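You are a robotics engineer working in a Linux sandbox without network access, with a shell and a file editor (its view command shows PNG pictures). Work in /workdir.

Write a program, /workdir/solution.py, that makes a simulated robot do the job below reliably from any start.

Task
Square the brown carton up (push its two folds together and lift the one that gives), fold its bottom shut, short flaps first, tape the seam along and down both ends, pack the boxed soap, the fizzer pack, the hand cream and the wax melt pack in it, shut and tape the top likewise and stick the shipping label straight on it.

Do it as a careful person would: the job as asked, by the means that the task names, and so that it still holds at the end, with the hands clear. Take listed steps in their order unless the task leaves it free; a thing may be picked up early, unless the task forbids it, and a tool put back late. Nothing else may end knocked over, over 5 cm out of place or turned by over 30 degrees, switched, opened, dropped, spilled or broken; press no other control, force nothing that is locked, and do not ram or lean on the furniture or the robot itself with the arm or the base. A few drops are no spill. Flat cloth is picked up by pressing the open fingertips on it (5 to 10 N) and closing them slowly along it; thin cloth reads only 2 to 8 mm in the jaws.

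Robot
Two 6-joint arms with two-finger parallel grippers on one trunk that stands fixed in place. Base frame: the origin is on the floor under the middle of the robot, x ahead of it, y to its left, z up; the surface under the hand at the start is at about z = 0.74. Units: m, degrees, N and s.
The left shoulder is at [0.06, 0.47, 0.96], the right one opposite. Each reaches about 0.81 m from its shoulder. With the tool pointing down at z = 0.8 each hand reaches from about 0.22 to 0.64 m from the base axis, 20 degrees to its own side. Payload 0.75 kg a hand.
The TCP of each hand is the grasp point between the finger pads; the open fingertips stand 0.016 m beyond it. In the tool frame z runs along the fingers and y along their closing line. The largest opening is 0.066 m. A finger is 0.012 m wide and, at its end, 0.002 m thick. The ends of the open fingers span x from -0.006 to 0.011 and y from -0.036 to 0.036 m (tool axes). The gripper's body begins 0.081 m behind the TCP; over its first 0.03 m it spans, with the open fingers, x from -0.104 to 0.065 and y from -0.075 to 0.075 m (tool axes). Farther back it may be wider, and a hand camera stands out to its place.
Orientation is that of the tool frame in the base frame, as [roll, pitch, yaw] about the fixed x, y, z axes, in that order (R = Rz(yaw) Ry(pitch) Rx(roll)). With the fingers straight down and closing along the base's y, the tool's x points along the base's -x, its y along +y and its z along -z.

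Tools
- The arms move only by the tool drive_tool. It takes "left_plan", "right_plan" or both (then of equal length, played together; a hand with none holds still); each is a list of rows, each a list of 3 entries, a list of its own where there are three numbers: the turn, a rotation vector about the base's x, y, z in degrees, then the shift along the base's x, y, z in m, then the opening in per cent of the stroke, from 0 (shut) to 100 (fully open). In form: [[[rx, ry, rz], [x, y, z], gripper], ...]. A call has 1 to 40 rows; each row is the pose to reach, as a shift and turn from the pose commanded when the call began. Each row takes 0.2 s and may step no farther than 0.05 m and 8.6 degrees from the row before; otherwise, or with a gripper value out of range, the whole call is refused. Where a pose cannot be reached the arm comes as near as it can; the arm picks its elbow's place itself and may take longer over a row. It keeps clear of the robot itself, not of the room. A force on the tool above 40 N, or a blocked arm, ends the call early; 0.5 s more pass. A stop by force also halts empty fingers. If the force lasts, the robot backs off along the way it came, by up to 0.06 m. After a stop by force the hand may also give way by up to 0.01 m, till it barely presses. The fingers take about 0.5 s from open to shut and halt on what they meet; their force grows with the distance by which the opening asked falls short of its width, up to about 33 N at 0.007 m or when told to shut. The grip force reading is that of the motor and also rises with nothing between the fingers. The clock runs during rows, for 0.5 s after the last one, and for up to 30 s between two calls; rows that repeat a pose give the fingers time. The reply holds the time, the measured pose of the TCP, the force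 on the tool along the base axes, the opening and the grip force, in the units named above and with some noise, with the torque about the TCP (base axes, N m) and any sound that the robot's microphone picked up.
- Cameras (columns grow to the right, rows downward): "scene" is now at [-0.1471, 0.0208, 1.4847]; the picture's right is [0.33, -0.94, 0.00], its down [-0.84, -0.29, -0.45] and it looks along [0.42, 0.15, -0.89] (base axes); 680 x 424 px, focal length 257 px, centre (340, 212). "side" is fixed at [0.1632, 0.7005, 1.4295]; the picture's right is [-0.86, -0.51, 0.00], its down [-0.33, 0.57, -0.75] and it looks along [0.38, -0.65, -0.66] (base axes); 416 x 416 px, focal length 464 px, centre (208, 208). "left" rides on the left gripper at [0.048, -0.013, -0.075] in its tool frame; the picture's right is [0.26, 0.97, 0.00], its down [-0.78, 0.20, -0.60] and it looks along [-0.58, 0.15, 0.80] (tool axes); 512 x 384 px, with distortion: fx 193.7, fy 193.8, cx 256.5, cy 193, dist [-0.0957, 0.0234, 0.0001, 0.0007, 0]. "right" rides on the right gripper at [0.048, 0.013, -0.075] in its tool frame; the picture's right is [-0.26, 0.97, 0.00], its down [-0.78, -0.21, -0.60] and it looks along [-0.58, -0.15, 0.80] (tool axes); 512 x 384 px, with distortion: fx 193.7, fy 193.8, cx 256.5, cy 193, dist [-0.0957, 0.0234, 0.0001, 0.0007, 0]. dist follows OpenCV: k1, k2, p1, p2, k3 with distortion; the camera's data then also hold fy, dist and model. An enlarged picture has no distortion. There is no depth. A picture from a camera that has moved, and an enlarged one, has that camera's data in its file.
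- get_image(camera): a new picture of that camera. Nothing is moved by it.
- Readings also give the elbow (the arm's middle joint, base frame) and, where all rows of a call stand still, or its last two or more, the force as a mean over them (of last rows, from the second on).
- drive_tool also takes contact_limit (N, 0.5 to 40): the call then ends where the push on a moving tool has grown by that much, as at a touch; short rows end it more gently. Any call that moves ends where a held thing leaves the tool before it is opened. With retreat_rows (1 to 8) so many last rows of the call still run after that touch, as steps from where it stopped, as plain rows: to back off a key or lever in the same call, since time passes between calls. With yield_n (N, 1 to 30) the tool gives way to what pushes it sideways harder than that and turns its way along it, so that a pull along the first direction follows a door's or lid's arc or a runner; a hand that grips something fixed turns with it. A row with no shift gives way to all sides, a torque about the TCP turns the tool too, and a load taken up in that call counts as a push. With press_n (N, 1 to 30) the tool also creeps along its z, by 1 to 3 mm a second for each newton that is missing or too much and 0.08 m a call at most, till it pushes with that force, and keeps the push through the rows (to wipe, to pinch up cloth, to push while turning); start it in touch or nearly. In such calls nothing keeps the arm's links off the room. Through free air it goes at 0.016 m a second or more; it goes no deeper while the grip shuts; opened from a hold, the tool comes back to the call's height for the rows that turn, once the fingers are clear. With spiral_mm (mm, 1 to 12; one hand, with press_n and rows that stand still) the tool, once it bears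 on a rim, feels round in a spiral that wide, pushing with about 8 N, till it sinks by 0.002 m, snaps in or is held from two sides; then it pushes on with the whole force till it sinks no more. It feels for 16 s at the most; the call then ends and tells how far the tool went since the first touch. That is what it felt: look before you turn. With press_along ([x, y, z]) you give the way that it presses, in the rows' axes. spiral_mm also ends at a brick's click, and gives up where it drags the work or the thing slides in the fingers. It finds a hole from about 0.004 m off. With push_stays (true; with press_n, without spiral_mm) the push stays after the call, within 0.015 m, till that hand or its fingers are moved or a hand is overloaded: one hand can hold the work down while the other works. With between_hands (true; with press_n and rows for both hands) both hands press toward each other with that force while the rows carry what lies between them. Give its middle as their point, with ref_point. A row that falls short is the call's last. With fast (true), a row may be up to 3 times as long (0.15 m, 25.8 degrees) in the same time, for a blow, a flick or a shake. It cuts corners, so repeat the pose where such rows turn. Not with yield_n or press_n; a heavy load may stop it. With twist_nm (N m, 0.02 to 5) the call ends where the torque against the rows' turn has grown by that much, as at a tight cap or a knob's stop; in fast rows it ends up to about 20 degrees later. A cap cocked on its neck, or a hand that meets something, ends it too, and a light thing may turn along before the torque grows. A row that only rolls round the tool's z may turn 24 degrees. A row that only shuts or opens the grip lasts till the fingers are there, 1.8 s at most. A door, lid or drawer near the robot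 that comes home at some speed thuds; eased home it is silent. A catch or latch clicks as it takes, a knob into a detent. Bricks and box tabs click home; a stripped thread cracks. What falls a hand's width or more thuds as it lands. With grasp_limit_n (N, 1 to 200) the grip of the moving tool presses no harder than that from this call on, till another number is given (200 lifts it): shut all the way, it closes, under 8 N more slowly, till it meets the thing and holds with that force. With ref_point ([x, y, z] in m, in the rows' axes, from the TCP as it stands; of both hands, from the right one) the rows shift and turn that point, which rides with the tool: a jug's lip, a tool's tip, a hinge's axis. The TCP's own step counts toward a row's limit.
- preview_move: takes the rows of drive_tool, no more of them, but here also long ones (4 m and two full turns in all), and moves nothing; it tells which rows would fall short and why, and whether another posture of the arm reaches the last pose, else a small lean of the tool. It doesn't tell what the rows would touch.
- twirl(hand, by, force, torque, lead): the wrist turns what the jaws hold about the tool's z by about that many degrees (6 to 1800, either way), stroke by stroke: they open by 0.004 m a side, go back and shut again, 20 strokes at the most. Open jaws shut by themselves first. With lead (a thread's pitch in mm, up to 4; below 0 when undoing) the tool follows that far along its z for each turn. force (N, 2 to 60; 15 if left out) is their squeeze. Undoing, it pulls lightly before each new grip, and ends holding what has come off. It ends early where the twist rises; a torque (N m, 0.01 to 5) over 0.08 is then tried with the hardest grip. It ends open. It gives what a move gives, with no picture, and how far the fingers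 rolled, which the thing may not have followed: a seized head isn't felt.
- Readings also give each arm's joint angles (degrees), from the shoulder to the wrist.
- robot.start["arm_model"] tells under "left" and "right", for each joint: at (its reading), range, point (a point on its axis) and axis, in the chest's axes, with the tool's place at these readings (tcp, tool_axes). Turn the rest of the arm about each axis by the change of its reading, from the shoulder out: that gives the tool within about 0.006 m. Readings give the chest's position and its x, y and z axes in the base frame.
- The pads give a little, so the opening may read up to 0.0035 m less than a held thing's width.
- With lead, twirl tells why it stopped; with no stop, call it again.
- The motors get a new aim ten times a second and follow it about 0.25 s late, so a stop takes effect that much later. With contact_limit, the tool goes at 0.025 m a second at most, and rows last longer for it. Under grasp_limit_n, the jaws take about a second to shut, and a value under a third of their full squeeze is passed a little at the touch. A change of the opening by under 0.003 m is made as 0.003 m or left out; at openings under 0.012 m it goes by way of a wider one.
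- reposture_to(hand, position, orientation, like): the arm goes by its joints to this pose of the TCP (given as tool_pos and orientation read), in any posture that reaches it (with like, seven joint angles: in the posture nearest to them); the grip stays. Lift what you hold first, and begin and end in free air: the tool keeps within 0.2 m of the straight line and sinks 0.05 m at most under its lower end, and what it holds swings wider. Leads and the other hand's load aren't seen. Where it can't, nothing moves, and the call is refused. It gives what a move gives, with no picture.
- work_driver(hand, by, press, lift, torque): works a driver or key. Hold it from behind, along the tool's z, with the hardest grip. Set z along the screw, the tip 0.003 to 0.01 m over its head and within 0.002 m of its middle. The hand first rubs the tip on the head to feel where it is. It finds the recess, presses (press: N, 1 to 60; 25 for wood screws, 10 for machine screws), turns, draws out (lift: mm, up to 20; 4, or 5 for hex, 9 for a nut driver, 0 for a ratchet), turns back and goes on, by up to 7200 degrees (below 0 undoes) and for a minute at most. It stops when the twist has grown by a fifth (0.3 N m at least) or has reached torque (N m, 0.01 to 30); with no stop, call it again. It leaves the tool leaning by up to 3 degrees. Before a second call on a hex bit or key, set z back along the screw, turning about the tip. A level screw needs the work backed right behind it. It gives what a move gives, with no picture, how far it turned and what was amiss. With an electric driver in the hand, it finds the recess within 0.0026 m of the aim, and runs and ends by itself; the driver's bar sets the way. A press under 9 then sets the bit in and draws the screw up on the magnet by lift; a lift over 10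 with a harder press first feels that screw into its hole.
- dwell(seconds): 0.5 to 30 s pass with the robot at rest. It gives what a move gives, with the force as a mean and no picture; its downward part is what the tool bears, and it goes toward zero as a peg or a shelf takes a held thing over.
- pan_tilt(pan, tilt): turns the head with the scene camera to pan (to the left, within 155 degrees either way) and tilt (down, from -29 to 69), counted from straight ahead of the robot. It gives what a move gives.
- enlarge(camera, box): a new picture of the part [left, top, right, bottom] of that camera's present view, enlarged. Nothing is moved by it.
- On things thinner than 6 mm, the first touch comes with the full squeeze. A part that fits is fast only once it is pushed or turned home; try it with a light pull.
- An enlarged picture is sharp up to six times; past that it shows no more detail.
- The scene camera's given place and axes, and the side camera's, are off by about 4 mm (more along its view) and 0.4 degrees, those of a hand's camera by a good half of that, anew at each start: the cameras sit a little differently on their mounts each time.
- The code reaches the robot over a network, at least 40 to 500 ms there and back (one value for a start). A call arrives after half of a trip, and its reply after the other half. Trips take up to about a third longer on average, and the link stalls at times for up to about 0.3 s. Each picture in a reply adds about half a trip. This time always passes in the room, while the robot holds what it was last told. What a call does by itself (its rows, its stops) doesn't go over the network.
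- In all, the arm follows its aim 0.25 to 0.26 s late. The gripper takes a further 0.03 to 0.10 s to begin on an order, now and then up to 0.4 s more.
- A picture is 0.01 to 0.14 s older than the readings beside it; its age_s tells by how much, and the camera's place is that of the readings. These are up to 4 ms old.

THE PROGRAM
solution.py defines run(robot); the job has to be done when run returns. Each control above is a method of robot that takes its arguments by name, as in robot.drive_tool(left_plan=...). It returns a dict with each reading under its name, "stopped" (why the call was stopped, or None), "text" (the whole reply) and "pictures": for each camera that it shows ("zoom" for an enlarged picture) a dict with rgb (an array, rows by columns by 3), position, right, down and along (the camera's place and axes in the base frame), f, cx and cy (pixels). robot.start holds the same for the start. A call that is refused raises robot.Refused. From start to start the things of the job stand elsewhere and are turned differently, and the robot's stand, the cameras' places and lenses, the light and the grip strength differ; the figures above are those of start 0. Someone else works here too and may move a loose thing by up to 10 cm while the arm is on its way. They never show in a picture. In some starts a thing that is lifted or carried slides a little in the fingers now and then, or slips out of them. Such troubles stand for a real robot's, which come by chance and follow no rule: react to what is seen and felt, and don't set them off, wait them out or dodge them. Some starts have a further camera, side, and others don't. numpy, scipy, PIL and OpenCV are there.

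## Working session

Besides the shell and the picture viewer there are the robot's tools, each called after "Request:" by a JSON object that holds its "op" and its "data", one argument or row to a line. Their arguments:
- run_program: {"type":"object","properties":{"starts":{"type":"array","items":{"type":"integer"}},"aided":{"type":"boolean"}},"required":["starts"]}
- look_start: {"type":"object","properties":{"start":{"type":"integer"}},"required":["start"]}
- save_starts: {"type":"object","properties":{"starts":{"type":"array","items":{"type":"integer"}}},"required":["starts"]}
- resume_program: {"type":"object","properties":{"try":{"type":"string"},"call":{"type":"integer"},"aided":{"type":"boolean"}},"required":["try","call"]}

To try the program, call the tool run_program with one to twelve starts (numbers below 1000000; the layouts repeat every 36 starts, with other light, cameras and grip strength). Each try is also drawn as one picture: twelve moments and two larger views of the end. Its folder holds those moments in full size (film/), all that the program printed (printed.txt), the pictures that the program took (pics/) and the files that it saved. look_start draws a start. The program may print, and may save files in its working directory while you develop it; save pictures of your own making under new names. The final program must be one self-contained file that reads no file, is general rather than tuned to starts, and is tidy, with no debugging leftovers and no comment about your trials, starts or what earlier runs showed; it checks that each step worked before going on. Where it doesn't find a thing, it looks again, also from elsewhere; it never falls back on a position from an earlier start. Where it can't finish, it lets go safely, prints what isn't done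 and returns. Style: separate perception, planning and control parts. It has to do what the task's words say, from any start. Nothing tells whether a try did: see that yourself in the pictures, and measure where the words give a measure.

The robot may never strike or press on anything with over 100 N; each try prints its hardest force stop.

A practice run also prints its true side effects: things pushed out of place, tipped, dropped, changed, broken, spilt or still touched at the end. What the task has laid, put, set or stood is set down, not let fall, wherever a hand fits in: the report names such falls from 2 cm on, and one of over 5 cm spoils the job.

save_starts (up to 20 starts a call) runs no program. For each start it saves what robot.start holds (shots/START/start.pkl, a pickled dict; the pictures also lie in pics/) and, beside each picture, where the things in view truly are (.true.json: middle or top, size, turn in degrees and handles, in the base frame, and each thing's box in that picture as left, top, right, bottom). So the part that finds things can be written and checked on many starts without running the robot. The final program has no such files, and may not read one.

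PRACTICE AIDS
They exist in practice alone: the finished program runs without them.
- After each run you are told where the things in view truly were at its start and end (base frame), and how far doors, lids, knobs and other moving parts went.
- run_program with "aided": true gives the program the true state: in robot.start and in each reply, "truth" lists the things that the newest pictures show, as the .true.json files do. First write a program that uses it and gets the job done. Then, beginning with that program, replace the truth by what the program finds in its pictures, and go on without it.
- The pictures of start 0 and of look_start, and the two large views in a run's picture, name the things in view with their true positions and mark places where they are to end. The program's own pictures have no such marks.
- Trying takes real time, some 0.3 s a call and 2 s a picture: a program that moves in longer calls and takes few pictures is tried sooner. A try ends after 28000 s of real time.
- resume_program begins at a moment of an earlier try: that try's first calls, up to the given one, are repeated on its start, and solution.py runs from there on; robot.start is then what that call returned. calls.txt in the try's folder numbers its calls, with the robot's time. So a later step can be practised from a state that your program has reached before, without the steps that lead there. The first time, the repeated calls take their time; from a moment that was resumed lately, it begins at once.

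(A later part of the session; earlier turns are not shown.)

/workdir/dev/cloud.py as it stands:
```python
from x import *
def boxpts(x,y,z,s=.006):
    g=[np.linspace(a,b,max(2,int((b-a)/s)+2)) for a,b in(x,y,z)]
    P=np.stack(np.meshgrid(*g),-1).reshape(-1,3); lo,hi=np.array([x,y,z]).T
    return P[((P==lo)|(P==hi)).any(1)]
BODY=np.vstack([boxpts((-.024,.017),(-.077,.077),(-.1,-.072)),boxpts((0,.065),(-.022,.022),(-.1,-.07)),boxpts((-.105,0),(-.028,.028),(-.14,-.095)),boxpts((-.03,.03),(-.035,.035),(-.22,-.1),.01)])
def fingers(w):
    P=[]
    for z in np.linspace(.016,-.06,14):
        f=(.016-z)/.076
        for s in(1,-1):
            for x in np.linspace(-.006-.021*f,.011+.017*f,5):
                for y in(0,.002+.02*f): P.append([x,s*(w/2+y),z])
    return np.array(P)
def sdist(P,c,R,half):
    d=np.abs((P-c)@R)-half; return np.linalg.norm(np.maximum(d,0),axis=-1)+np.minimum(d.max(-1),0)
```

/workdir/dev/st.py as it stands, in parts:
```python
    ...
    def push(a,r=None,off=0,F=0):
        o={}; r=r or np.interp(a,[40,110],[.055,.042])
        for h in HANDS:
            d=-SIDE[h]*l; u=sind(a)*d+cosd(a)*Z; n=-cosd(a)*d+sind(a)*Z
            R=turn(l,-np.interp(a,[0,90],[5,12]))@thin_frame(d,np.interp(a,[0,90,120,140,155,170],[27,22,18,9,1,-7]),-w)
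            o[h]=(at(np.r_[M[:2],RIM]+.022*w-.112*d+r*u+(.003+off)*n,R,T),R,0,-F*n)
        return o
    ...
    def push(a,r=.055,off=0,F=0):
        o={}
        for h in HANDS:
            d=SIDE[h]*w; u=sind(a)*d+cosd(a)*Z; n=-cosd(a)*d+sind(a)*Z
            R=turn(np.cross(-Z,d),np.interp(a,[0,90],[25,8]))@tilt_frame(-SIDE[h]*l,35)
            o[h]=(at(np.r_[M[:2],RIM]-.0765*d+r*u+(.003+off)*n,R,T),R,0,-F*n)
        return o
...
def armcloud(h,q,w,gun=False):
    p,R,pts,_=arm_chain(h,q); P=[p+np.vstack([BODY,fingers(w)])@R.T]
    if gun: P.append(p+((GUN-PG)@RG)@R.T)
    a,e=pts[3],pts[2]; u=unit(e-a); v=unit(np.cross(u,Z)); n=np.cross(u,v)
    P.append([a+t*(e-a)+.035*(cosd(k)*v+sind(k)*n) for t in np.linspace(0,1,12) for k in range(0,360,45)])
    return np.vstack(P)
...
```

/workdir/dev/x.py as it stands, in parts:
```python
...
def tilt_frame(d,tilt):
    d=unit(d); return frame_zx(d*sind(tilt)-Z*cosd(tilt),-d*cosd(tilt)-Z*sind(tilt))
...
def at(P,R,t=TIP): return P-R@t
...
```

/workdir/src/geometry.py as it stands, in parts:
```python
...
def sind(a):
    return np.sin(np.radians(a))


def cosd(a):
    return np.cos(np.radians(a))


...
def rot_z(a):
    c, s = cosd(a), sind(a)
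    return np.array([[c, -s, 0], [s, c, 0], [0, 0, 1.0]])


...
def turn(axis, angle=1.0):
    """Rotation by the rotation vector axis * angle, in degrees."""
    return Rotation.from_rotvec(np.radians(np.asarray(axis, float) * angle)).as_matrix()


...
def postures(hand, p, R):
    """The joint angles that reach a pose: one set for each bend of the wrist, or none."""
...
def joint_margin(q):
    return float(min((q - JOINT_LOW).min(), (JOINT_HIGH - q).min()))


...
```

```bash
cd /workdir && cat dev/x.py dev/st.py solution.py dry.py
```

```text
import sys,os,pickle,copy
sys.path.insert(0,'/workdir/src'); sys.path.insert(0,'/workdir/dev')
from survey import *
np.set_printoptions(precision=4, suppress=True, linewidth=200)
TABLE=0.74
DRY=bool(os.environ.get('DRY'))
HULL=np.array([[x,y,z] for x in(-.024,.017) for y in(-.077,.077) for z in(-.072,-.1)]+[[.065,y,z] for y in(-.02,.02) for z in(-.07,-.1)]+[[-.105,y,z] for y in(-.028,.028) for z in(-.095,-.14)]+[[x,y,-.2] for x in(-.03,.03) for y in(-.03,.03)])
def hull(p,R): return p+HULL@R.T
class XA(Arms):
    truth=None; log=[]
    def play(s,paths,hold=1,**kw):
        for h,p in paths.items():
            Q=np.array([s.aim[h]]+[r[0] for r in p]); m=min(joint_margin(q) for q in Q); j=np.abs(np.diff(Q,axis=0)).max(); sg=np.abs(Q[:,4]).min()
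            if m<2 or j>35 or sg<8:
                print(f'  WARN {h} margin {m:.0f} jump {j:.0f} sing {sg:.0f} q {Q[-1].round()}')
                if (m<0 or j>90) and not DRY: raise SystemExit
            if DRY:
                low=min(hull(*forward(h,q))[:,2].min() for q in Q)
                if low<TABLE-.002: print(f'  LOW {h} {low:.3f}')
        ok=super().play(paths,hold,**kw); r=s.reply; s.truth=r.get('truth')
        if ok: s.log+=[(h,s.sent[h].copy(),s.read_joints(h),s.force(h),np.array(r[h+'_wrist_torque'])) for h in paths]
        odd=[l[:110] for l in r['text'].split('\n') if not l.startswith(('clock','left_','right_','chest','head','left joints','right joints','stops so far'))]
        if odd: print('  TEXT',odd)
        return ok
    def T(s,name): return dict(now=90,centre=[.32,.1,.742],yaw=-90,tilt=0) if DRY else next((t for t in s.truth or [] if t['name']==name),None)
    def state(s,tag=''):
        o=[]
        for t in s.truth or []:
            n=t['name']
            if n=='brown carton' or 'gun' in n: o.append(f"{n.split()[-1]} {t['centre']} y{t['yaw']} t{t['tilt']}")
            elif 'now' in t and abs(t['now'])>0.5 and 'back wall' not in n: o.append(''.join(w[:1] if i else w[:2] for i,w in enumerate(n.split()[2:]))+f"={t['now']:.1f}")
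        print(tag,' '.join(sorted(o)))
    def rep(s,h,tag=''):
        p,R=s.pose(h); a,A=s.aimed(h)
        print(tag,h[0],p.round(3),'e',np.round((p-a)*1000).astype(int),np.round(rotvec(R@A.T)).astype(int),'F',np.round(s.force(h)).astype(int),'w',s.width(h))
    def save(s,name='arms'):
        if DRY: return
        pickle.dump(({k:getattr(s,k) for k in 'zero grip aim sent lean trim load push point'.split()},s.cams.error,s.cams.mount,s.cams.whole),open(name+'.pkl','wb')); pickle.dump(s.log,open('log.pkl','wb'))
        print('saved',name,'call',s.robot.n)
class Counting:
    def __init__(s,robot,n=0): s.r=robot; s.n=n; s.start=robot.start; s.Refused=robot.Refused; s.truth=None
    def __getattr__(s,k):
        def f(**kw):
            s.n+=1; r=getattr(s.r,k)(**kw)
            if r.get('truth') is not None and hasattr(s,'arms') and 'arms' in s.__dict__: s.arms.truth=r['truth']
            return r
        return f
def resume(robot,folder,name='arms',n=0):
    robot=Counting(robot,n); d='/workdir/runs/'+folder+'/'
    st,err,mount,whole=pickle.load(open(d+name+'.pkl','rb'))
    b=XA.__new__(XA); b.robot=robot; b.reply=robot.start; b.point={h:np.zeros(3) for h in HANDS}; b.__dict__.update(st); robot.arms=b
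    c=Cameras.__new__(Cameras); c.robot,c.arms,c.error,c.mount,c.whole=robot,b,err,mount,whole; b.cams=c
    if DRY: robot.r.arms=b; robot.r.pose={h:forward(h,b.sent[h]) for h in HANDS}; robot.r.q=dict(b.sent); b.reply=robot.r.dwell()
    if 'left_tool_pos' not in b.reply: b.reply=robot.dwell(seconds=0.5)
    return b,c
def tilt_frame(d,tilt):
    d=unit(d); return frame_zx(d*sind(tilt)-Z*cosd(tilt),-d*cosd(tilt)-Z*sind(tilt))
def thin_frame(d,tilt,xdir):
    d=unit(d); x=np.cross(d,Z); return frame_zx(d*sind(tilt)-Z*cosd(tilt),x*np.sign(x@xdir))
TIP=np.array([0.0015,0,0.017])
def at(P,R,t=TIP): return P-R@t
def flat_pose(b):
    t=b.T('brown carton'); return np.r_[t['centre'][:2],TABLE],rot_z(t['yaw'])@X
def box_pose(b):
    """centre of the walls, unit vector to the left along the long walls, unit vector along the end walls"""
    if DRY: l=rot_z(45)@X; return np.array([.335,.06,.866]),l,np.cross(l,Z)
    L,R=b.T('brown carton left wall'),b.T('brown carton right wall')
    if L is None or R is None: L,R=b.T('brown carton left bottom flap'),b.T('brown carton right bottom flap'); k='pivot'
    else: k='centre'
    l=unit(np.array(L[k])-R[k]); return (np.array(L[k])+R[k])/2,l,np.cross(l,Z)
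from x import *
T=np.array([.0025,0,.016])
def go(b,rows,**k): return b.move(**{h:[r[h] for r in rows] for h in rows[0]},**k)
def look(b,tag,M,w=.55): b.cams.close_up(M,w); b.state(tag)
def roll_up(b,M0,l0,M1,l1,h='right',below=.127):
    g0,g1=heading(l0)-90,heading(l1)-90; s=SIDE[h]
    def row(phi,ph,clear,back=0,g=0,psi=25):
        f=phi/90; G=rot_z(np.interp(phi,[35,85],[g0,g1]))
        M=M0+(M1-M0)*np.clip((phi-20)/70,0,1)+.015*sind(2*phi)*X; M[2]=TABLE+clear+below*sind(phi)+.0785*cosd(phi)
        H=M+G@rot_y(phi)@np.array([-.0505,0,.0765]); A=G@rot_y(ph); z=A@rot_z(-s*psi)@X
        return (H+A@np.array([-.0635,0,0])-back*z,frame_zx(z,s*G@Y),g)
    r=row(0,12,-.006,.045,100); b.travel(**{h:[(r[0]+.06*Z+.12*s*Y,r[1],100)]})
    b.move(**{h:[(r[0]+.06*Z,r[1]),r]}); b.settle(h)
    b.move(**{h:[row(0,12,-.006,0,100)]},step=.01); b.move(**{h:[row(0,12,-.006,0,0)]},hold=4); print('w',b.width(h))
    b.move(**{h:[row(f,max(f,12),min(.018,f/800)) for f in range(5,91,5)]})
    b.move(**{h:[row(90,90,.003)]},step=.004); b.rep(h)
    b.move(**{h:[row(90,90,.003,0,50)]},hold=3); b.move(**{h:[row(90,90,0,.06,50)]})
def short_flaps(b,M,l,RIM=.913,wait=10):
    w=np.cross(l,Z)
    def push(a,r=None,off=0,F=0):
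        o={}; r=r or np.interp(a,[40,110],[.055,.042])
        for h in HANDS:
            d=-SIDE[h]*l; u=sind(a)*d+cosd(a)*Z; n=-cosd(a)*d+sind(a)*Z
            R=turn(l,-np.interp(a,[0,90],[5,12]))@thin_frame(d,np.interp(a,[0,90,120,140,155,170],[27,22,18,9,1,-7]),-w)
            o[h]=(at(np.r_[M[:2],RIM]+.022*w-.112*d+r*u+(.003+off)*n,R,T),R,0,-F*n)
        return o
    r=push(0,.11,.04); b.travel(left=[r['left']],right=[r['right']])
    go(b,[push(0,off=.015)]); b.settle(*HANDS)
    go(b,[push(t,F=np.interp(t,[0,40],[1,4])) for t in range(0,146,5)],step=.006,hold=2)
    b.reply=b.robot.dwell(seconds=wait); look(b,'over',M)
    go(b,[push(t) for t in range(140,74,-10)]+[push(75,off=.06),push(20,.12,.06)],step=.01); look(b,'short',M)
def long_flaps(b,M,l,RIM=.917,wait=10):
    w=np.cross(l,Z)
    def push(a,r=.055,off=0,F=0):
        o={}
        for h in HANDS:
            d=SIDE[h]*w; u=sind(a)*d+cosd(a)*Z; n=-cosd(a)*d+sind(a)*Z
            R=turn(np.cross(-Z,d),np.interp(a,[0,90],[25,8]))@tilt_frame(-SIDE[h]*l,35)
            o[h]=(at(np.r_[M[:2],RIM]-.0765*d+r*u+(.003+off)*n,R,T),R,0,-F*n)
        return o
    r=push(0,.11,.03); b.travel(left=[r['left']],right=[r['right']])
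    go(b,[push(0,off=.015)]); b.settle(*HANDS)
    F=lambda t:np.interp(t,[0,30],[1,6])
    go(b,[push(t,F=F(t)) for t in range(0,41,5)],step=.005); look(b,'40',M)
    if norm(b.pose('left')[0]-b.aimed('left')[0])>.02: raise SystemExit
    go(b,[push(t,F=F(t)) for t in range(45,91,5)],step=.005); b.reply=b.robot.dwell(seconds=wait); look(b,'90',M)
    go(b,[push(t) for t in range(85,29,-10)]+[push(30,.1,.04)],step=.008); look(b,'long',M)
from cloud import BODY,fingers,boxpts,sdist
from scipy.spatial import cKDTree
ROL=np.array([.141,-.051,0]); PG=np.array([-.048,-.0175,0]); RG=tilt_frame(X,50)@rot_z(180)
def disc(c,r,z=(-.029,.029)): return np.array([[c[0]+r*cosd(a),c[1]+r*sind(a),k] for a in range(0,360,15) for k in np.linspace(*z,5)])
GUN=np.vstack([disc((.037,.009),.054),disc((.141,-.051),.012),boxpts((-.154,-.024),(-.028,-.007),(-.015,.015),.01),boxpts((-.03,.135),(-.05,-.02),(-.029,-.027),.01)])
def armcloud(h,q,w,gun=False):
    p,R,pts,_=arm_chain(h,q); P=[p+np.vstack([BODY,fingers(w)])@R.T]
    if gun: P.append(p+((GUN-PG)@RG)@R.T)
    a,e=pts[3],pts[2]; u=unit(e-a); v=unit(np.cross(u,Z)); n=np.cross(u,v)
    P.append([a+t*(e-a)+.035*(cosd(k)*v+sind(k)*n) for t in np.linspace(0,1,12) for k in range(0,360,45)])
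    return np.vstack(P)
def gap(b,gun=True): return cKDTree(armcloud('left',b.aim['left'],.022,gun)).query(armcloud('right',b.aim['right'],b.grip['right']*.00066))[0].min()
def gun_frame(d,phi): return np.column_stack([-cosd(phi)*d-sind(phi)*Z,-sind(phi)*d+cosd(phi)*Z,np.cross(Z,d)])
def gun_hand(b,rol,G): R=G@b.Rg; return rol-R@b.point['left'],R
def take_gun(b,g,yaw):
    G=rot_z(yaw); P=g+G@PG; R=G@RG
    b.travel(left=[(P-.06*R[:,2]+.2*Z+.1*Y,R,75)]); b.move(left=[(P+.05*Z,R)]); b.settle('left')
    b.move(left=[(P-.003*Z,R)],step=.006,hold=2); b.rep('left'); b.move(left=[(P-.003*Z,R,0)],hold=4); b.rep('left'); b.cams.close_up(P,.25); b.cams.take('left')
    b.load['left']=(5.2,RG.T@(np.array([.02,-.005,-.003])-PG)); b.point['left']=RG.T@(ROL-PG)
    b.move(left=[(P+.03*Z,R)],step=.005); b.move(left=[(P+.1*Z+.05*Y,R),(P+.26*Z-.04*X+.15*Y,R)],step=.015); b.rep('left')
def gun_true(b):
    t=b.T('red tape gun'); 
    if t and not DRY: print({k:v for k,v in t.items() if k not in('box','name')})
def roller(b):
    p,R=b.pose('left'); return p+R@b.point['left']

def gun_in_hand(b):
    """in-hand pose from the truth: swivel about the closing axis, and shift"""
    b.Rg=RG
    if DRY: return
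    b.cams.take('left'); t=b.T('red tape gun'); p,R=b.pose('left'); c=R.T@(np.array(t['centre'])-p); h=R.T@(np.array(t['handles'][0])-p)
    u=c-h; g=RG.T@np.array([.093,.017,0]); a=np.degrees(np.arctan2(u[0],u[2])-np.arctan2(g[0],g[2]))
    b.Rg=RG@rot_y(-a); b.point['left']=c+b.Rg.T@ROL; print('swivel',a,'tcp in gun',-b.Rg@c)
def gun_row(b,M,d,s,z,phi,F=(0,0),play=0,y=0):
    p,R=gun_hand(b,M+s*d+z*Z+y*np.cross(d,Z),gun_frame(d,phi))
    return p,turn(np.cross(Z,d),5.5*play)@R,0,F[0]*d+F[1]*Z
def gun_report(b,M,d,tag):
    w=np.cross(d,Z); r=roller(b)-M; t=b.T('red tape gun'); o=''
    if t and not DRY:
        C=np.array(t['centre']); u=C-np.array(t['handles'][0]); ph=np.degrees(np.arctan2(-u[2],-u@d))+10.4; q=C+gun_frame(d,ph)@ROL-M; o=f"true {q@d*1000:.0f} {q@w*1000:.0f} {q[2]*1000:.0f} phi {ph:.0f} {(b.T('brown carton') or {}).get('centre')}"
    print(tag,'roller',np.round([r@d*1000,r@w*1000,r[2]*1000]),'gap',round(gap(b),3),o,b.aim['left'][4].round())
def put_gun(b,g,yaw):
    G=rot_z(yaw); P,R=g+G@PG,G@RG
    b.move(left=[(P+.2*Z+.12*Y-.04*X,R),(P+.1*Z+.05*Y,R),(P+.02*Z,R)],step=.015,swing=4); b.settle('left')
    b.move(left=[(P-.002*Z,R,0,-4*Z)],step=.004,hold=2); b.rep('left'); b.load['left']=(0,np.zeros(3)); b.point['left']=np.zeros(3)
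    b.move(left=[(P-.002*Z,R,70,0*Z)],hold=3); b.move(left=[(P+.06*Z,R),(P+.2*Z+.15*Y-.05*X,R)]); gun_true(b)


def tip_rows(M0,g0,M1,g1,tilt=7):
    def row(a,clear=0,off=0,F=0,f=1):
        B=rot_z(g0+(g1-g0)*f-90)@rot_y(a); M=M0+(M1-M0)*f; M[2]=TABLE+clear+.126*cosd(a)+.0785*sind(a); o={}
        up=B@Z; t=np.interp(a,[0,45],[tilt,0])
        for k in HANDS:
            n=-SIDE[k]*B[:,1]; R=frame_zx(n*cosd(t)-up*sind(t),-up)
            o[k]=(at(M+B@np.array([-.04,0,.032])-(.1135+off)*n,R,np.array([.0025,0,.016])),R,70,F*n)
        return o
    return row

def spread(b,M,l,RIM=.847,wait=3):
    w=np.cross(l,Z)
    def push(a,r=.055,off=0,F=0):
        o={}
        for h in HANDS:
            d=-SIDE[h]*w; u=sind(a)*d+cosd(a)*Z; n=-cosd(a)*d+sind(a)*Z
            R=turn(np.cross(-Z,d),np.interp(a,[0,90],[25,5]))@tilt_frame(-SIDE[h]*l,30)
            o[h]=(at(np.r_[M[:2],RIM]+.0765*d+r*u+(.003+off)*n,R,T),R,0,-F*n)
        return o
    r=push(0,.12,.012); b.travel(left=[r['left']],right=[r['right']]); print('gap',gap(b,False))
    go(b,[push(0,off=.012)]); b.settle(*HANDS)
    go(b,[push(t,F=np.interp(t,[0,30],[1,5])) for t in range(0,106,5)],step=.005); b.reply=b.robot.dwell(seconds=wait); look(b,'105',M)
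    go(b,[push(t) for t in range(95,29,-10)]+[push(30,.12,.02)],step=.008); look(b,'spread',M)
def pack(b,name,size,P,yaw,M,l,s,y,tau=25,rho=16):
    h='left'; w=np.cross(l,Z); a=rot_z(yaw)@X; a*=np.sign(a@(P-shoulder(h))); R=tilt_frame(a,tau); P=np.r_[P[:2],.748+size[2]+.001]-.005*a
    g=min(100,(size[1]+.016)/.00066)
    b.travel(left=[(P+.2*Z-.08*unit((P-shoulder(h))*[1,1,0]),R,g)]); b.move(left=[(P+.04*Z,R)]); b.settle(h)
    b.move(left=[(P,R)],step=.008); b.move(left=[(P,R,0)],hold=6,grasp_limit_n=12); print(name,b.width(h),b.reply['left_grip_force'])
    b.move(left=[(P+.03*Z,R),(P+.22*Z-.08*unit((P-shoulder(h))*[1,1,0]),R)],step=.015)
    a=l*np.sign(s); G=turn(np.cross(np.sign(y)*w,Z),rho); R=G@tilt_frame(a,tau)
    C=np.r_[M[:2],.748]+s*l+y*w+Z*(size[1]/2*sind(rho)+size[2]/2*cosd(rho)); P=C+G@(Z*(size[2]/2+.001)-.005*a)
    b.travel(left=[(P+.21*Z-y*w*.6-s*l*.3,R)]); b.settle(h); print(b.aim[h].round())
    b.move(left=[(P+.08*Z-y*w*.3,R),(P+.03*Z,R)],step=.015); b.move(left=[(P,R)],step=.005,hold=2); b.rep(h); b.cams.close_up(M,.45)
    b.move(left=[(P,R,(size[1]+.012)/.00066)],hold=3); b.move(left=[(P+.04*Z-y*w*.3,R),(P+.21*Z-y*w*.6-s*l*.3,R)],step=.015); look(b,'',M,.45)
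    t=b.T(name); print(t and (t['centre'],t['yaw'],t['tilt']),'want',C.round(3))
import sys; sys.path.insert(0,'/workdir/dev')
from st import *
def run(robot):
    b,c=resume(robot,'059_start2','lying',245); robot=b.robot; E=np.array([.007,0,0])
    b.travel(left=[PARK]); p,R=b.aimed('right'); b.move(right=[(p+.05*Z-.1*Y,R)]); b.travel(right=[PARK])
    M=np.array([.345,.065,.795]); l=rot_z(45)@X
    roll_up(b,np.array([.337,.131,0]),Y,M,l,below=.055); look(b,'up',M); b.save('upright')
    M,l,w=box_pose(b); M=M+E; print(M,heading(l))
    spread(b,M,l); b.travel(right=[PARK]); b.save('spread')
    M,l,w=box_pose(b); M=M+E; print(M,heading(l))
    pack(b,'boxed soap',(.078,.05,.03),np.array([.705,.406,0])+E,171,M,l,-.046,.032)
    pack(b,'fizzer pack',(.078,.042,.038),np.array([.603,.423,0])+E,171,M,l,-.046,-.036)
    pack(b,'hand cream',(.085,.036,.032),np.array([.69,.325,0])+E,171,M,l,.046,.038)
    pack(b,'wax melt pack',(.07,.052,.026),np.array([.587,.344,0])+E,171,M,l,.046,-.03)
    b.save()
"""kinematic dry run of solution.py (no physics)"""
import os,sys; os.environ['DRY']='1'; sys.path.insert(0,'/workdir/dev')
from x import *
class Fake:
    class Refused(Exception): pass
    start={}
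    def dwell(s,**k):
        r=dict(stopped=None,text='clock',clock=0)
        for h in HANDS:
            q=s.arms.aim[h]-s.arms.zero[h]; p,R=forward(h,q)
            r.update({h+'_tool_pos':p,h+'_orientation':Rotation.from_matrix(R).as_euler('xyz',degrees=True),h+'_joint angles':np.insert(q,2,0),h+'_force':np.zeros(3),h+'_wrist_torque':np.zeros(3),h+'_grip_width':s.arms.grip[h]*.00066})
        return r
    def drive_tool(s,**k): return s.dwell()
    reposture_to=pan_tilt=get_image=enlarge=drive_tool
XA.pose=XA.aimed; XA.settle=lambda *a,**k:None; XA.rep=lambda *a,**k:None; XA.state=lambda *a,**k:None
Cameras.close_up=Cameras.take=lambda *a,**k:None
import solution; solution.run(Fake())
```

```bash
cd /workdir && cat src/vision.py src/survey.py dev/cloud.py dev/off.py
```

```text
from control import *
import cv2
from scipy import sparse
from scipy.sparse.linalg import spsolve

# ======================================================================
# Perception: cameras and their calibration
# ======================================================================


class View:
    """A picture with the place, axes (right, down, along) and lens of its camera."""

    def __init__(self, camera, picture):
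        self.camera = camera
        self.rgb = np.asarray(picture["rgb"])
        self.place = np.array(picture["position"], float)
        self.axes = Rotation.from_matrix(np.column_stack([picture[k] for k in ("right", "down", "along")])).as_matrix()
        self.told = self.place, self.axes
        self.joints = None
        self.focal = np.array([picture["f"], picture.get("fy", picture["f"])])
        self.middle = np.array([picture["cx"], picture["cy"]])
        self.dist = np.array(picture.get("dist", np.zeros(5)), float)
        self.size = np.array(self.rgb.shape[1::-1])

    def project(self, points):
        d = (np.asarray(points, float) - self.place) @ self.axes
        depth = np.maximum(d[..., 2], 1e-3)
        x, y = d[..., 0] / depth, d[..., 1] / depth
        k1, k2, p1, p2, k3 = self.dist
        r = x * x + y * y
        s = 1 + k1 * r + k2 * r * r + k3 * r ** 3
        bent = np.stack([x * s + 2 * p1 * x * y + p2 * (r + 2 * x * x), y * s + p1 * (r + 2 * y * y) + 2 * p2 * x * y], -1)
        return self.middle + self.focal * bent

    def own_rays(self, pixels):
        """Unit rays through pixels, in the camera's axes."""
        flat = ((np.asarray(pixels, float) - self.middle) / self.focal).reshape(-1, 1, 2)
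        if self.dist.any():
            flat = cv2.undistortPointsIter(flat, np.eye(3), self.dist, None, None, (cv2.TERM_CRITERIA_COUNT, 20, 0))
        rays = np.column_stack([flat[:, 0], np.ones(len(flat))])
        return (rays / np.linalg.norm(rays, axis=1, keepdims=True)).reshape(np.shape(pixels)[:-1] + (3,))

    def on_plane(self, pixels, point, normal=Z):
        rays = self.own_rays(pixels) @ self.axes.T
        return self.place + rays * ((point - self.place) @ normal / (rays @ normal))[..., None]

    def inside(self, pixels, margin=1):
        return ((pixels > margin) & (pixels < self.size - margin)).all(-1)

    def sample(self, points, image=None):
        """Colours (or values of an image of the picture's size) where a grid of points shows."""
        uv = (self.project(points) - 0.5).astype(np.float32)
        return cv2.remap(self.rgb if image is None else image, uv[..., 0], uv[..., 1], cv2.INTER_LINEAR,
                         borderMode=cv2.BORDER_REPLICATE)


class Cameras:
    """Takes pictures and puts their cameras where they truly are."""

    def __init__(self, robot, arms):
        self.robot, self.arms = robot, arms
        self.error = {camera: np.zeros(6) for camera in HANDS + ("scene",)}  # shift (m) and turn (degrees)
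        self.mount, self.whole = {}, None
        for h in HANDS:
            p, R = arms.read_pose(h)
            view = View(h, robot.start["pictures"][h])
            self.mount[h] = R.T @ (view.place - p), R.T @ view.axes

    def locate(self, view):
        error = self.error[view.camera]
        if view.camera in HANDS:
            p, R = forward(view.camera, view.joints + self.arms.zero[view.camera])
            offset, axes = self.mount[view.camera]
            view.place, view.axes = p + R @ (offset + error[:3]), R @ turn(error[3:]) @ axes
        else:
            view.place, view.axes = view.told[0] + error[:3], turn(error[3:]) @ view.told[1]
        return view

    def take(self, camera, box=None):
        if box is None:
            view = View(camera, self.robot.get_image(camera=camera)["pictures"][camera])
        else:
            view = View(camera, self.robot.enlarge(camera=camera, box=[int(round(b)) for b in box])["pictures"]["zoom"])
        if camera in HANDS:
            offset, axes = self.mount[camera]
            R = view.axes @ axes.T
            view.joints = nearest_posture(camera, view.place - R @ offset, R, self.arms.read_joints(camera))
        elif box is None:
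            self.whole = view
        return self.locate(view)

    def close_up(self, point, width):
        """The scene camera's enlarged picture of a patch that wide round a point."""
        whole = self.locate(self.whole)
        half = min(0.5, whole.focal[0] * width / norm(point - whole.place) / whole.size[0] / 2) * whole.size
        middle = np.clip(whole.project(point), half, whole.size - half)
        return self.take("scene", np.r_[middle - half, middle + half])


def features(view):
    """Rays and descriptors of the picture's distinct spots, leaving out the robot's dark hands."""
    dark = cv2.morphologyEx((view.rgb.max(2) < 70).astype(np.uint8), cv2.MORPH_OPEN, np.ones((7, 7)))
    mask = 1 - cv2.dilate(dark, np.ones((11, 11))) if view.camera in HANDS else None
    grey = cv2.cvtColor(view.rgb, cv2.COLOR_RGB2GRAY)
    spots, marks = cv2.SIFT_create(1200, contrastThreshold=0.02).detectAndCompute(grey, mask)
    if len(spots) < 2:
        return np.zeros((0, 3)), np.zeros((0, 128))
    return view.own_rays(np.array([s.pt for s in spots]) + 0.25), np.sqrt(marks / marks.sum(1, keepdims=True))


def matches(first, second):
    """Pairs of rays, of two pictures, that show the same spot."""
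    if min(len(first[0]), len(second[0])) < 10:
        return []
    distance = np.sqrt(np.maximum(2 - 2 * first[1] @ second[1].T, 0))
    best, two = distance.argmin(1), np.partition(distance, 1, axis=1)
    good = (two[:, 0] < 0.75 * two[:, 1]) & (distance.argmin(0)[best] == np.arange(len(best)))
    a, b = first[0][good], second[0][best[good]]
    if len(a) < 10:
        return []
    _, kept = cv2.findEssentialMat(a[:, :2] / a[:, 2:], b[:, :2] / b[:, 2:], np.eye(3), cv2.RANSAC, 0.999, 0.005)
    if kept is None or kept.sum() < 10:
        return []
    return list(zip(a[kept.ravel() > 0], b[kept.ravel() > 0]))


def tracks(views):
    """Spots seen in three pictures or more: picture, spot and ray of each sighting, and the spots' places."""
    found, parent = [features(view) for view in views], {}

    def root(key):
        while parent.setdefault(key, key) != key:
            key = parent[key]
        return key

    for j, view in enumerate(views):
        for i in range(j):
            if view.camera in HANDS or views[i].camera in HANDS:
                for a, b in matches(found[i], found[j]):
                    parent[root((i, *a))] = root((j, *b))
    groups = {}
    for key in list(parent):
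        groups.setdefault(root(key), []).append(key)
    sightings, places = [], []
    for group in groups.values():
        if len(group) < 3 or len({key[0] for key in group}) < len(group):
            continue
        origins = np.array([views[key[0]].place for key in group])
        rays = np.array([views[key[0]].axes @ key[1:] for key in group])
        across = np.eye(3) - rays[:, :, None] * rays[:, None, :]
        if np.linalg.eigvalsh(across.sum(0))[0] < 0.02:
            continue
        place = np.linalg.solve(across.sum(0), np.einsum("nij,nj->i", across, origins))
        if all(unit(place - o) @ ray > cosd(9) for o, ray in zip(origins, rays)):
            sightings += [(key[0], len(places), *key[1:]) for key in group]
            places.append(place)
    table = np.array(sightings).reshape(-1, 5)
    return table[:, 0].astype(int), table[:, 1].astype(int), table[:, 2:], np.array(places)


def calibrate(cameras, views):
    """Bundle adjustment for the joints' zeros and the cameras' mounts; gives the good sightings of each view."""
    seen_in, spot, own_rays, places = tracks(views)
    if len(places) < 20:
        return np.zeros(len(views), int)
    first = {"left": 0, "right": 12, "scene": 24}
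    spread = np.r_[np.tile([1.0, 1.0, 1.0, 2.5, 2.5, 2.5] + [0.003] * 3 + [0.3] * 3, 2), [0.005] * 3, [0.5] * 3,
                   np.concatenate([np.repeat([0.001, 0.18] if v.camera in HANDS else [2e-5, 0.005], 3) for v in views])]
    values, count, scale = np.zeros(len(spread)), len(spot), np.repeat([1, np.pi / 180], 3)
    for step in range(25):
        for h in HANDS:
            cameras.arms.zero[h], cameras.error[h] = values[first[h]:first[h] + 12].reshape(2, 6).copy()
        cameras.error["scene"] = values[24:30].copy()
        effect = np.zeros((len(views), 6, len(values)))
        for i, view in enumerate(views):
            cameras.locate(view)
            k, own = first[view.camera], 30 + 6 * i
            view.place, view.axes = view.place + values[own:own + 3], turn(values[own + 3:own + 6]) @ view.axes
            effect[i, :, own:own + 6] = np.diag(scale)
            if view.camera in HANDS:
                q = view.joints + cameras.arms.zero[view.camera]
                effect[i, :, k:k + 6] = np.radians(jacobian(view.camera, q, view.place))
                effect[i, :, k + 6:k + 12] = np.kron(np.eye(2), forward(view.camera, q)[1]) * scale
            else:
                effect[i, :, k:k + 6] = np.diag(scale)
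        rays = np.einsum("nij,nj->ni", np.array([v.axes for v in views])[seen_in], own_rays)
        towards = places[spot] - np.array([v.place for v in views])[seen_in]
        far = np.linalg.norm(towards, axis=1, keepdims=True)
        towards /= far
        miss = np.linalg.norm(towards - rays, axis=1)
        weight = 1 / np.hypot(1, miss / max(0.003, 0.05 * 0.7 ** step)) / 0.002
        across = (np.eye(3) - towards[:, :, None] * towards[:, None, :]) / far[:, :, None]
        blocks = np.concatenate([-across, np.cross(np.eye(3), rays[:, None, :]), across], 2) * weight[:, None, None]
        columns = np.hstack([seen_in[:, None] * 6 + np.arange(6), 6 * len(views) + spot[:, None] * 3 + np.arange(3)])
        slope = sparse.csr_matrix((blocks.ravel(), (np.repeat(np.arange(3 * count), 9), np.repeat(columns, 3, 0).ravel())))
        slope = slope @ sparse.block_diag([sparse.csr_matrix(effect.reshape(-1, len(values))), sparse.eye(places.size)])
        prior = np.r_[spread ** -2, np.ones(places.size)]
        pull = slope.T @ ((towards - rays) * weight[:, None]).ravel() + prior * np.r_[values, np.zeros(places.size)]
        change = spsolve((slope.T @ slope + sparse.diags(prior)).tocsc(), -pull)
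        values, places = values + change[:len(values)], places + change[len(values):].reshape(-1, 3)
    return np.bincount(seen_in[miss < 0.006], minlength=len(views))
from vision import *

PARK = np.array([-25.0, -15, 100, 0, 85, -25])
SURVEY_POSTURES = np.array([[13.0, 11, 112, 76, 47, -120], [10, 18, 106, 63, 56, -133], [4, -6, 115, 42, 63, -139],
                            [67, 48, 54, -86, 79, -131], [75, 53, 56, -93, 87, -12], [64, 37, 57, -61, 62, 132],
                            [10, -38, 140, 41, 49, 38], [-7, 23, 107, 81, 87, 49]])
SURVEY_PATCHES = np.array([[0.8, 0.0, 0.88], [0.58, 0.3, 0.76], [0.4, -0.24, 0.79], [0.35, 0.05, 0.74],
                           [0.6, -0.02, 0.76], [0.6, 0.6, 0.79]])


def survey(robot, arms, cameras):
    """Look at the bench from all round, and learn from that where the hands and cameras truly are."""
    arms.reply = robot.pan_tilt(pan=5, tilt=50)
    arms.travel(left=[PARK], right=[PARK])
    cameras.take("scene")
    views = [cameras.close_up(point, 0.45) for point in SURVEY_PATCHES]
    for h in HANDS:
        for posture in SURVEY_POSTURES:
            arms.travel(**{h: [posture]}, hold=2)
            views.append(cameras.take(h))
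        arms.travel(**{h: [PARK]})
    support = calibrate(cameras, views)
    for h in HANDS:
        arms.aim[h] = arms.aim[h] + arms.zero[h]
    return views, support
from x import *
def boxpts(x,y,z,s=.006):
    g=[np.linspace(a,b,max(2,int((b-a)/s)+2)) for a,b in(x,y,z)]
    P=np.stack(np.meshgrid(*g),-1).reshape(-1,3); lo,hi=np.array([x,y,z]).T
    return P[((P==lo)|(P==hi)).any(1)]
BODY=np.vstack([boxpts((-.024,.017),(-.077,.077),(-.1,-.072)),boxpts((0,.065),(-.022,.022),(-.1,-.07)),boxpts((-.105,0),(-.028,.028),(-.14,-.095)),boxpts((-.03,.03),(-.035,.035),(-.22,-.1),.01)])
def fingers(w):
    P=[]
    for z in np.linspace(.016,-.06,14):
        f=(.016-z)/.076
        for s in(1,-1):
            for x in np.linspace(-.006-.021*f,.011+.017*f,5):
                for y in(0,.002+.02*f): P.append([x,s*(w/2+y),z])
    return np.array(P)
def sdist(P,c,R,half):
    d=np.abs((P-c)@R)-half; return np.linalg.norm(np.maximum(d,0),axis=-1)+np.minimum(d.max(-1),0)
"""offline access to saved pictures with a run's calibration"""
from st import *
import json
from PIL import Image
class Off:
    def __init__(s,pk):
        st,err,mount,whole=pickle.load(open('/workdir/runs/'+pk,'rb'))
        a=XA.__new__(XA); a.__dict__.update(st); c=Cameras.__new__(Cameras); c.arms,c.error,c.mount,c.whole=a,err,mount,whole; s.c=c; s.a=a
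    def view(s,f,cam=None,bend=1):
        if not f.startswith('/'): f='/workdir/runs/'+f
        p=json.load(open(f[:-4]+'.json')); p['rgb']=np.array(Image.open(f).convert('RGB'))
        cam=cam or ('left' if 'left' in f else 'right' if 'right' in f else 'scene'); v=View(cam,p)
        if cam in HANDS:
            offset,axes=s.c.mount[cam]; R=v.axes@axes.T; v.joints=postures(cam,v.place-R@offset,R)[0 if bend>0 else 1]
        return s.c.locate(v)
def draw(v,P,scale=2,col=(0,255,0),im=None):
    if im is None: im=cv2.resize(v.rgb,None,fx=scale,fy=scale,interpolation=cv2.INTER_CUBIC)
    for u in v.project(np.reshape(P,(-1,3))):
        if np.abs(u).max()<5000: cv2.circle(im,tuple((u*scale*4).round().astype(int)),4,col,-1,cv2.LINE_AA,2)
    return im
def show(ims,f='/tmp/a.png',cols=2):
    h=max(i.shape[0] for i in ims); w=max(i.shape[1] for i in ims); rows=(len(ims)+cols-1)//cols; W=np.zeros((h*rows,w*min(cols,len(ims)),3),np.uint8)
    for k,i in enumerate(ims): W[k//cols*h:k//cols*h+i.shape[0],k%cols*w:k%cols*w+i.shape[1]]=i
    Image.fromarray(W).save(f)
```

```bash
cd /workdir && python3 - <<'E'
s=open('dev/st.py').read()
s=s.replace("o[h]=(at(np.r_[M[:2],RIM]+.0765*d+r*u+(.003+off)*n,R,T),R,0,-F*n)\n        return o\n    r=push(0,.12,.012)","o[h]=(at(np.r_[M[:2],RIM]+.03*SIDE[h]*l+.0765*d+r*u+(.003+off)*n,R,T),R,0,-F*n)\n        return o\n    r=push(0,.12,.012)")
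open('dev/st.py','w').write(s)
s=open('dry.py').read()
s=s.replace("h+'_grip_width'","h+'_grip_force':0,h+'_grip_width'")
open('dry.py','w').write(s)
E
python3 dry.py
```

```text
w 0.066
[0.342 0.06  0.866] 45.0
gap 0.0015370487727404038
[0.342 0.06  0.866] 45.0
boxed soap 0.066 0
[ 49.  19.  82.  27.  64. -98.]
([0.32, 0.1, 0.742], -90, 0) want [0.332 0.005 0.769]
fizzer pack 0.05800000000000001 0
[ 49.  38.  49.  27. 106. -78.]
([0.32, 0.1, 0.742], -90, 0) want [0.284 0.053 0.772]
hand cream 0.052 0
[ 63.  24.  74. -29.  77. 117.]
([0.32, 0.1, 0.742], -90, 0) want [0.401 0.066 0.768]
wax melt pack 0.066 0
[ 61.  45.  39. -22. 117.  95.]
([0.32, 0.1, 0.742], -90, 0) want [0.353 0.114 0.768]
```

```bash
cd /workdir && python3 - <<'E'
s=open('dev/st.py').read()
s=s.replace("+.03*SIDE[h]*l+.0765*d","+.008*SIDE[h]*l+.0765*d").replace("np.interp(a,[0,90],[25,5]))@tilt_frame(-SIDE[h]*l,30)","np.interp(a,[0,90],[18,5]))@tilt_frame(-SIDE[h]*l,np.interp(a,[0,60],[40,30]))")
open('dev/st.py','w').write(s)
E
python3 dry.py | head -4
```

```text
w 0.066
[0.342 0.06  0.866] 45.0
gap 0.0020315467153291166
[0.342 0.06  0.866] 45.0
```

```bash
cd /workdir && cat > /tmp/t.py <<'E'
import sys; sys.path.insert(0,'/workdir/dev')
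from st import *
M=np.array([.342,.06,.8]); l=rot_z(45)@X; w=np.cross(l,Z); RIM=.847
for tilt,lean,stag,flip in [(40,18,.008,0),(45,10,.008,0),(45,0,.008,0),(50,5,0,0),(30,5,0,1),(20,5,0,1)]:
  o=[]
  for a,r,off in [(0,.12,.012),(0,.055,.012),(30,.055,0),(60,.055,0),(105,.055,0)]:
    C={};Q={}
    for h in HANDS:
        d=-SIDE[h]*w; u=sind(a)*d+cosd(a)*Z; n=-cosd(a)*d+sind(a)*Z
        R=turn(np.cross(-Z,d),np.interp(a,[0,90],[lean,5]))@tilt_frame(-SIDE[h]*l,tilt)@rot_z(180*flip)
        p=at(np.r_[M[:2],RIM]+stag*SIDE[h]*l+.0765*d+r*u+(.003+off)*n,R,T)
        q=postures(h,p,R)
        if not q: break
        Q[h]=q[0]; C[h]=armcloud(h,q[0],0)
    if len(C)<2: o.append('x'); continue
    dd,i=cKDTree(C['left']).query(C['right']); k=dd.argmin()
    o.append((round(dd[k],3),round(min(joint_margin(q) for q in Q.values()))))
  print(tilt,lean,stag,flip,o)
E
python3 /tmp/t.py
```

```text
40 18 0.008 0 [(np.float64(0.002), 29), (np.float64(0.002), 37), (np.float64(0.071), 45), (np.float64(0.11), 44), (np.float64(0.128), 40)]
45 10 0.008 0 [(np.float64(0.025), 36), (np.float64(0.025), 42), (np.float64(0.105), 47), (np.float64(0.127), 45), (np.float64(0.139), 41)]
45 0 0.008 0 [(np.float64(0.07), 44), (np.float64(0.07), 46), (np.float64(0.112), 47), (np.float64(0.132), 46), (np.float64(0.139), 41)]
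50 5 0 0 [(np.float64(0.051), 40), (np.float64(0.051), 43), (np.float64(0.107), 46), (np.float64(0.128), 45), (np.float64(0.138), 40)]
30 5 0 1 [(np.float64(0.032), 15), (np.float64(0.032), 19), (np.float64(0.072), 14), (np.float64(0.1), 12), (np.float64(0.112), 13)]
20 5 0 1 [(np.float64(0.005), 11), (np.float64(0.005), 13), (np.float64(0.047), 9), (np.float64(0.083), 7), (np.float64(0.098), 7)]
```

```bash
cd /workdir && python3 - <<'E'
s=open('dev/st.py').read()
s=s.replace("+.008*SIDE[h]*l+.0765*d","+.0765*d").replace("np.interp(a,[0,90],[18,5]))@tilt_frame(-SIDE[h]*l,np.interp(a,[0,60],[40,30]))","5)@tilt_frame(-SIDE[h]*l,np.interp(a,[0,60],[48,30]))")
open('dev/st.py','w').write(s)
E
python3 dry.py | head -4
```

```text
w 0.066
[0.342 0.06  0.866] 45.0
gap 0.04553284201385496
[0.342 0.06  0.866] 45.0
```

Request:
{"op": "resume_program", "data": {
  "try": "059_start2",
  "call": 245,
  "aided": true
}}

```text
start 2: the program ran to its end; ended at 779 s after 94 calls; force stops 0; side effects: none; picture: runs/060_start2/film.png
truly, at the start (base frame, m): brown carton middle [0.343, 0.183, 0.742], turned -87.0 degrees; boxed soap middle [0.705, 0.406, 0.763], turned 171.0 degrees; brown carton inside top [0.298, 0.18, 0.818], turned -87.0 degrees; fizzer pack middle [0.603, 0.423, 0.767], turned 171.0 degrees; hand cream middle [0.69, 0.325, 0.764], turned 171.0 degrees; wax melt pack middle [0.587, 0.344, 0.761], turned 171.0 degrees; shipping label middle [0.366, -0.224, 0.815], turned -88.0 degrees; pink rosette middle [0.488, 0.524, 0.786], turned -90.0 degrees; brown carton back bottom flap middle [0.262, 0.028, 0.751], turned to 0.0 degrees (shut 90.0, open 0.0); brown carton back wall middle [0.351, 0.033, 0.751], turned to 178.0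 degrees (shut 90.0, open 0.0); hat box price card middle [0.562, 0.52, 0.783], turned -90.0 degrees; brown carton back top flap middle [0.44, 0.038, 0.751], turned to 0.0 degrees (shut 90.0, open 0.0); brown carton front bottom flap middle [0.254, 0.178, 0.742], turned to 0.0 degrees (shut 90.0, open 0.0); brown carton left bottom flap middle [0.256, 0.213, 0.748], turned to 0.0 degrees (shut 90.0, open 0.0); greeting card pick middle [0.628, 0.522, 0.805], turned -90.0 degrees; brown carton left wall middle [0.341, 0.218, 0.748], turned to 2.0 degrees (shut 90.0, open 0.0)
truly, at the end (base frame, m): brown carton middle [0.388, 0.01, 0.792], turned -133.0 degrees; boxed soap middle [0.33, 0.008, 0.762], turned 48.0 degrees; brown carton inside top [0.332, 0.062, 0.748], turned -133.0 degrees; fizzer pack middle [0.272, 0.057, 0.766], turned 47.0 degrees; hand cream middle [0.393, 0.069, 0.763], turned -133.0 degrees; wax melt pack middle [0.341, 0.122, 0.76], turned -134.0 degrees; shipping label middle [0.366, -0.224, 0.815], turned -88.0 degrees; brown carton left top flap middle [0.41, 0.147, 0.877], turned to 0.0 degrees (shut 90.0, open 0.0); brown carton back top flap middle [0.257, 0.14, 0.865], turned to -55.6 degrees (shut 90.0, open 0.0); brown carton right top flap middle [0.258, -0.018, 0.877], turned to -0.0 degrees (shut 90.0, open 0.0); brown carton front top flap middle [0.413, -0.012, 0.861], turned to -61.3 degrees (shut 90.0, open 0.0); brown carton back wall middle [0.28, 0.119, 0.792], turned to 87.6 degrees (shut 90.0, open 0.0); brown carton left wall middle [0.41, 0.147, 0.792], turned to 92.4 degrees (shut 90.0, open 0.0); brown carton right wall middle [0.258, -0.017, 0.792], turned to 92.4 degrees (shut 90.0, open 0.0); brown carton left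 bottom flap middle [0.383, 0.12, 0.746], turned to 89.9 degrees (shut 90.0, open 0.0); brown carton back bottom flap middle [0.308, 0.093, 0.742], turned to 90.2 degrees (shut 90.0, open 0.0)
truly, parts that move: brown carton back bottom flap turns from 90 (shut) to 0 (open) degrees: 0 at the start, 0 to 90.3 on the way, 90.2 at the end; brown carton back wall turns from 90 (shut) to 0 (open) degrees: 178 at the start, 87.6 to 178 on the way, 87.6 at the end; brown carton back top flap turns from 90 (shut) to 0 (open) degrees: 0 at the start, -97.3 to 0.6 on the way, -55.6 at the end; brown carton front bottom flap turns from 90 (shut) to 0 (open) degrees: 0 at the start, 0 to 90.3 on the way, 90.2 at the end; brown carton left bottom flap turns from 90 (shut) to 0 (open) degrees: 0 at the start, 0 to 90 on the way, 89.9 at the end; brown carton left wall turns from 90 (shut) to 0 (open) degrees: 2 at the start, 2 to 92.4 on the way, 92.4 at the end; brown carton right wall turns from 90 (shut) to 0 (open) degrees: 92.4 at the start, 92.4 to 92.4 on the way, 92.4 at the end; brown carton right bottom flap turns from 90 (shut) to 0 (open) degrees: 90.1 at the start, 89.9 to 90.1 on the way, 89.9 at the end
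w 0.0029
 r [0.4   0.009 0.914] e [ 1 -2  2] [0 0 0] F [ 0 -1  0] w 0.0024
up batf=0.6 carton [0.39, 0.003, 0.792] y-136.0 t90 frbf=90.3 frtf=-0.7 lew=92.4 ribf=90.0 riw=92.4
saved upright call 262
[0.346 0.06  0.792] 44.27477570094076
gap 0.04553284201385498
105 babf=90.2 batf=-97.3 carton [0.389, 0.008, 0.792] y-133.0 t90 frbf=90.2 frtf=-107.3 lew=92.4 riw=92.4
spread babf=90.2 batf=-55.7 carton [0.389, 0.009, 0.792] y-133.0 t90 frbf=90.2 frtf=-61.4 lew=92.4 riw=92.4
saved spread call 274
[0.342 0.063 0.792] 47.17474411461006
boxed soap 0.0497 9.6
[ 49.  18.  83.  26.  63. -96.]
 l [0.337 0.015 0.788] e [2 1 3] [0 0 0] F [-1  0  1] w 0.0497
 batf=-55.7 carton [0.389, 0.009, 0.792] y-133.0 t90 frbf=90.2 frtf=-61.4 lew=92.4 ribf=89.9 riw=92.4
([0.331, 0.006, 0.762], 48.0, 0) want [0.334 0.008 0.769]
fizzer pack 0.0413 10.3
[ 48.  37.  51.  27. 104. -77.]
 l [0.293 0.054 0.791] e [1 1 0] [ 0 -1  0] F [ 1 -1  1] w 0.0413
 babf=90.2 batf=-55.7 carton [0.389, 0.01, 0.792] y-133.0 t90 frtf=-61.4 lew=92.4 ribf=89.9 riw=92.4
([0.273, 0.057, 0.766], 47.0, 0) want [0.284 0.054 0.772]
hand cream 0.0347 10.3
[ 63.  24.  74. -30.  78. 119.]
 l [0.395 0.068 0.788] e [ 1 -2  3] [0 0 0] F [-2  2  6] w 0.0347
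 batf=-55.7 carton [0.389, 0.01, 0.792] y-133.0 t90 frbf=90.2 frtf=-61.4 lebf=89.9 lew=92.4 riw=92.4
([0.394, 0.069, 0.763], -133.0, 0) want [0.401 0.071 0.768]
wax melt pack 0.051 10.2
[ 60.  44.  40. -22. 117.  97.]
 l [0.35  0.112 0.784] e [0 1 3] [0 0 0] F [ 1 -1  0] w 0.051
 babf=90.2 batf=-55.6 carton [0.388, 0.01, 0.792] y-133.0 t90 frtf=-61.3 lebf=89.9 lew=92.4 riw=92.4
([0.341, 0.122, 0.76], -134.0, 0) want [0.351 0.117 0.768]
saved arms call 339
```

View /workdir/runs/060_start2/film.png

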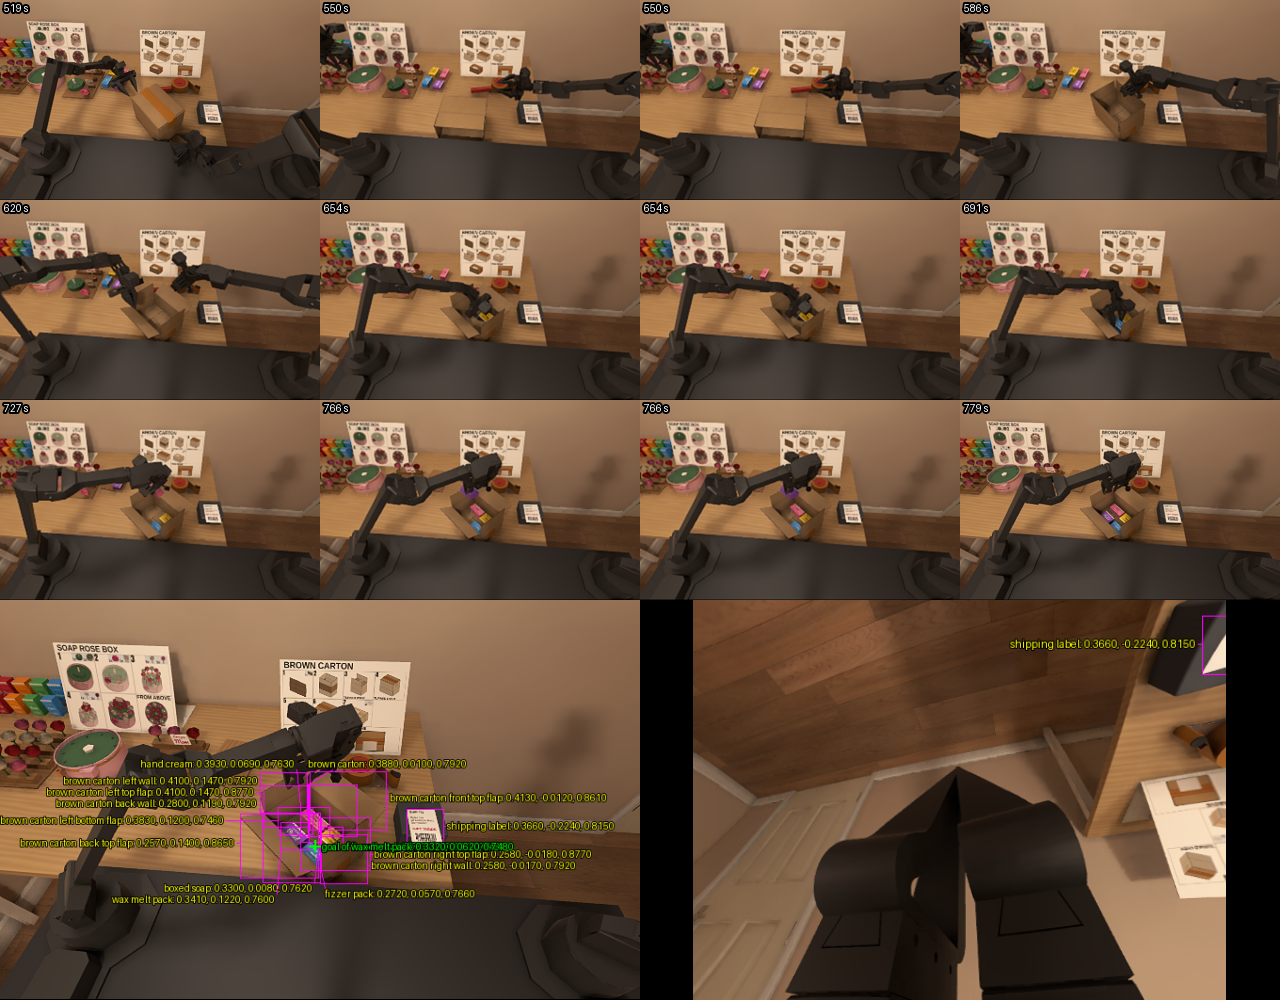

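```bash
cd /workdir; ls runs/060_start2 runs/060_start2/pics
```

```text
runs/060_start2:
arms.pkl
calls.txt
film
film.png
log.pkl
pics
printed.txt
solution.py
spread.pkl
upright.pkl

runs/060_start2/pics:
318_zoom.json
318_zoom.png
327_zoom.json
327_zoom.png
330_zoom.json
330_zoom.png
343_zoom.json
343_zoom.png
346_zoom.json
346_zoom.png
357_zoom.json
357_zoom.png
360_zoom.json
360_zoom.png
376_zoom.json
376_zoom.png
379_zoom.json
379_zoom.png
397_zoom.json
397_zoom.png
400_zoom.json
400_zoom.png
```

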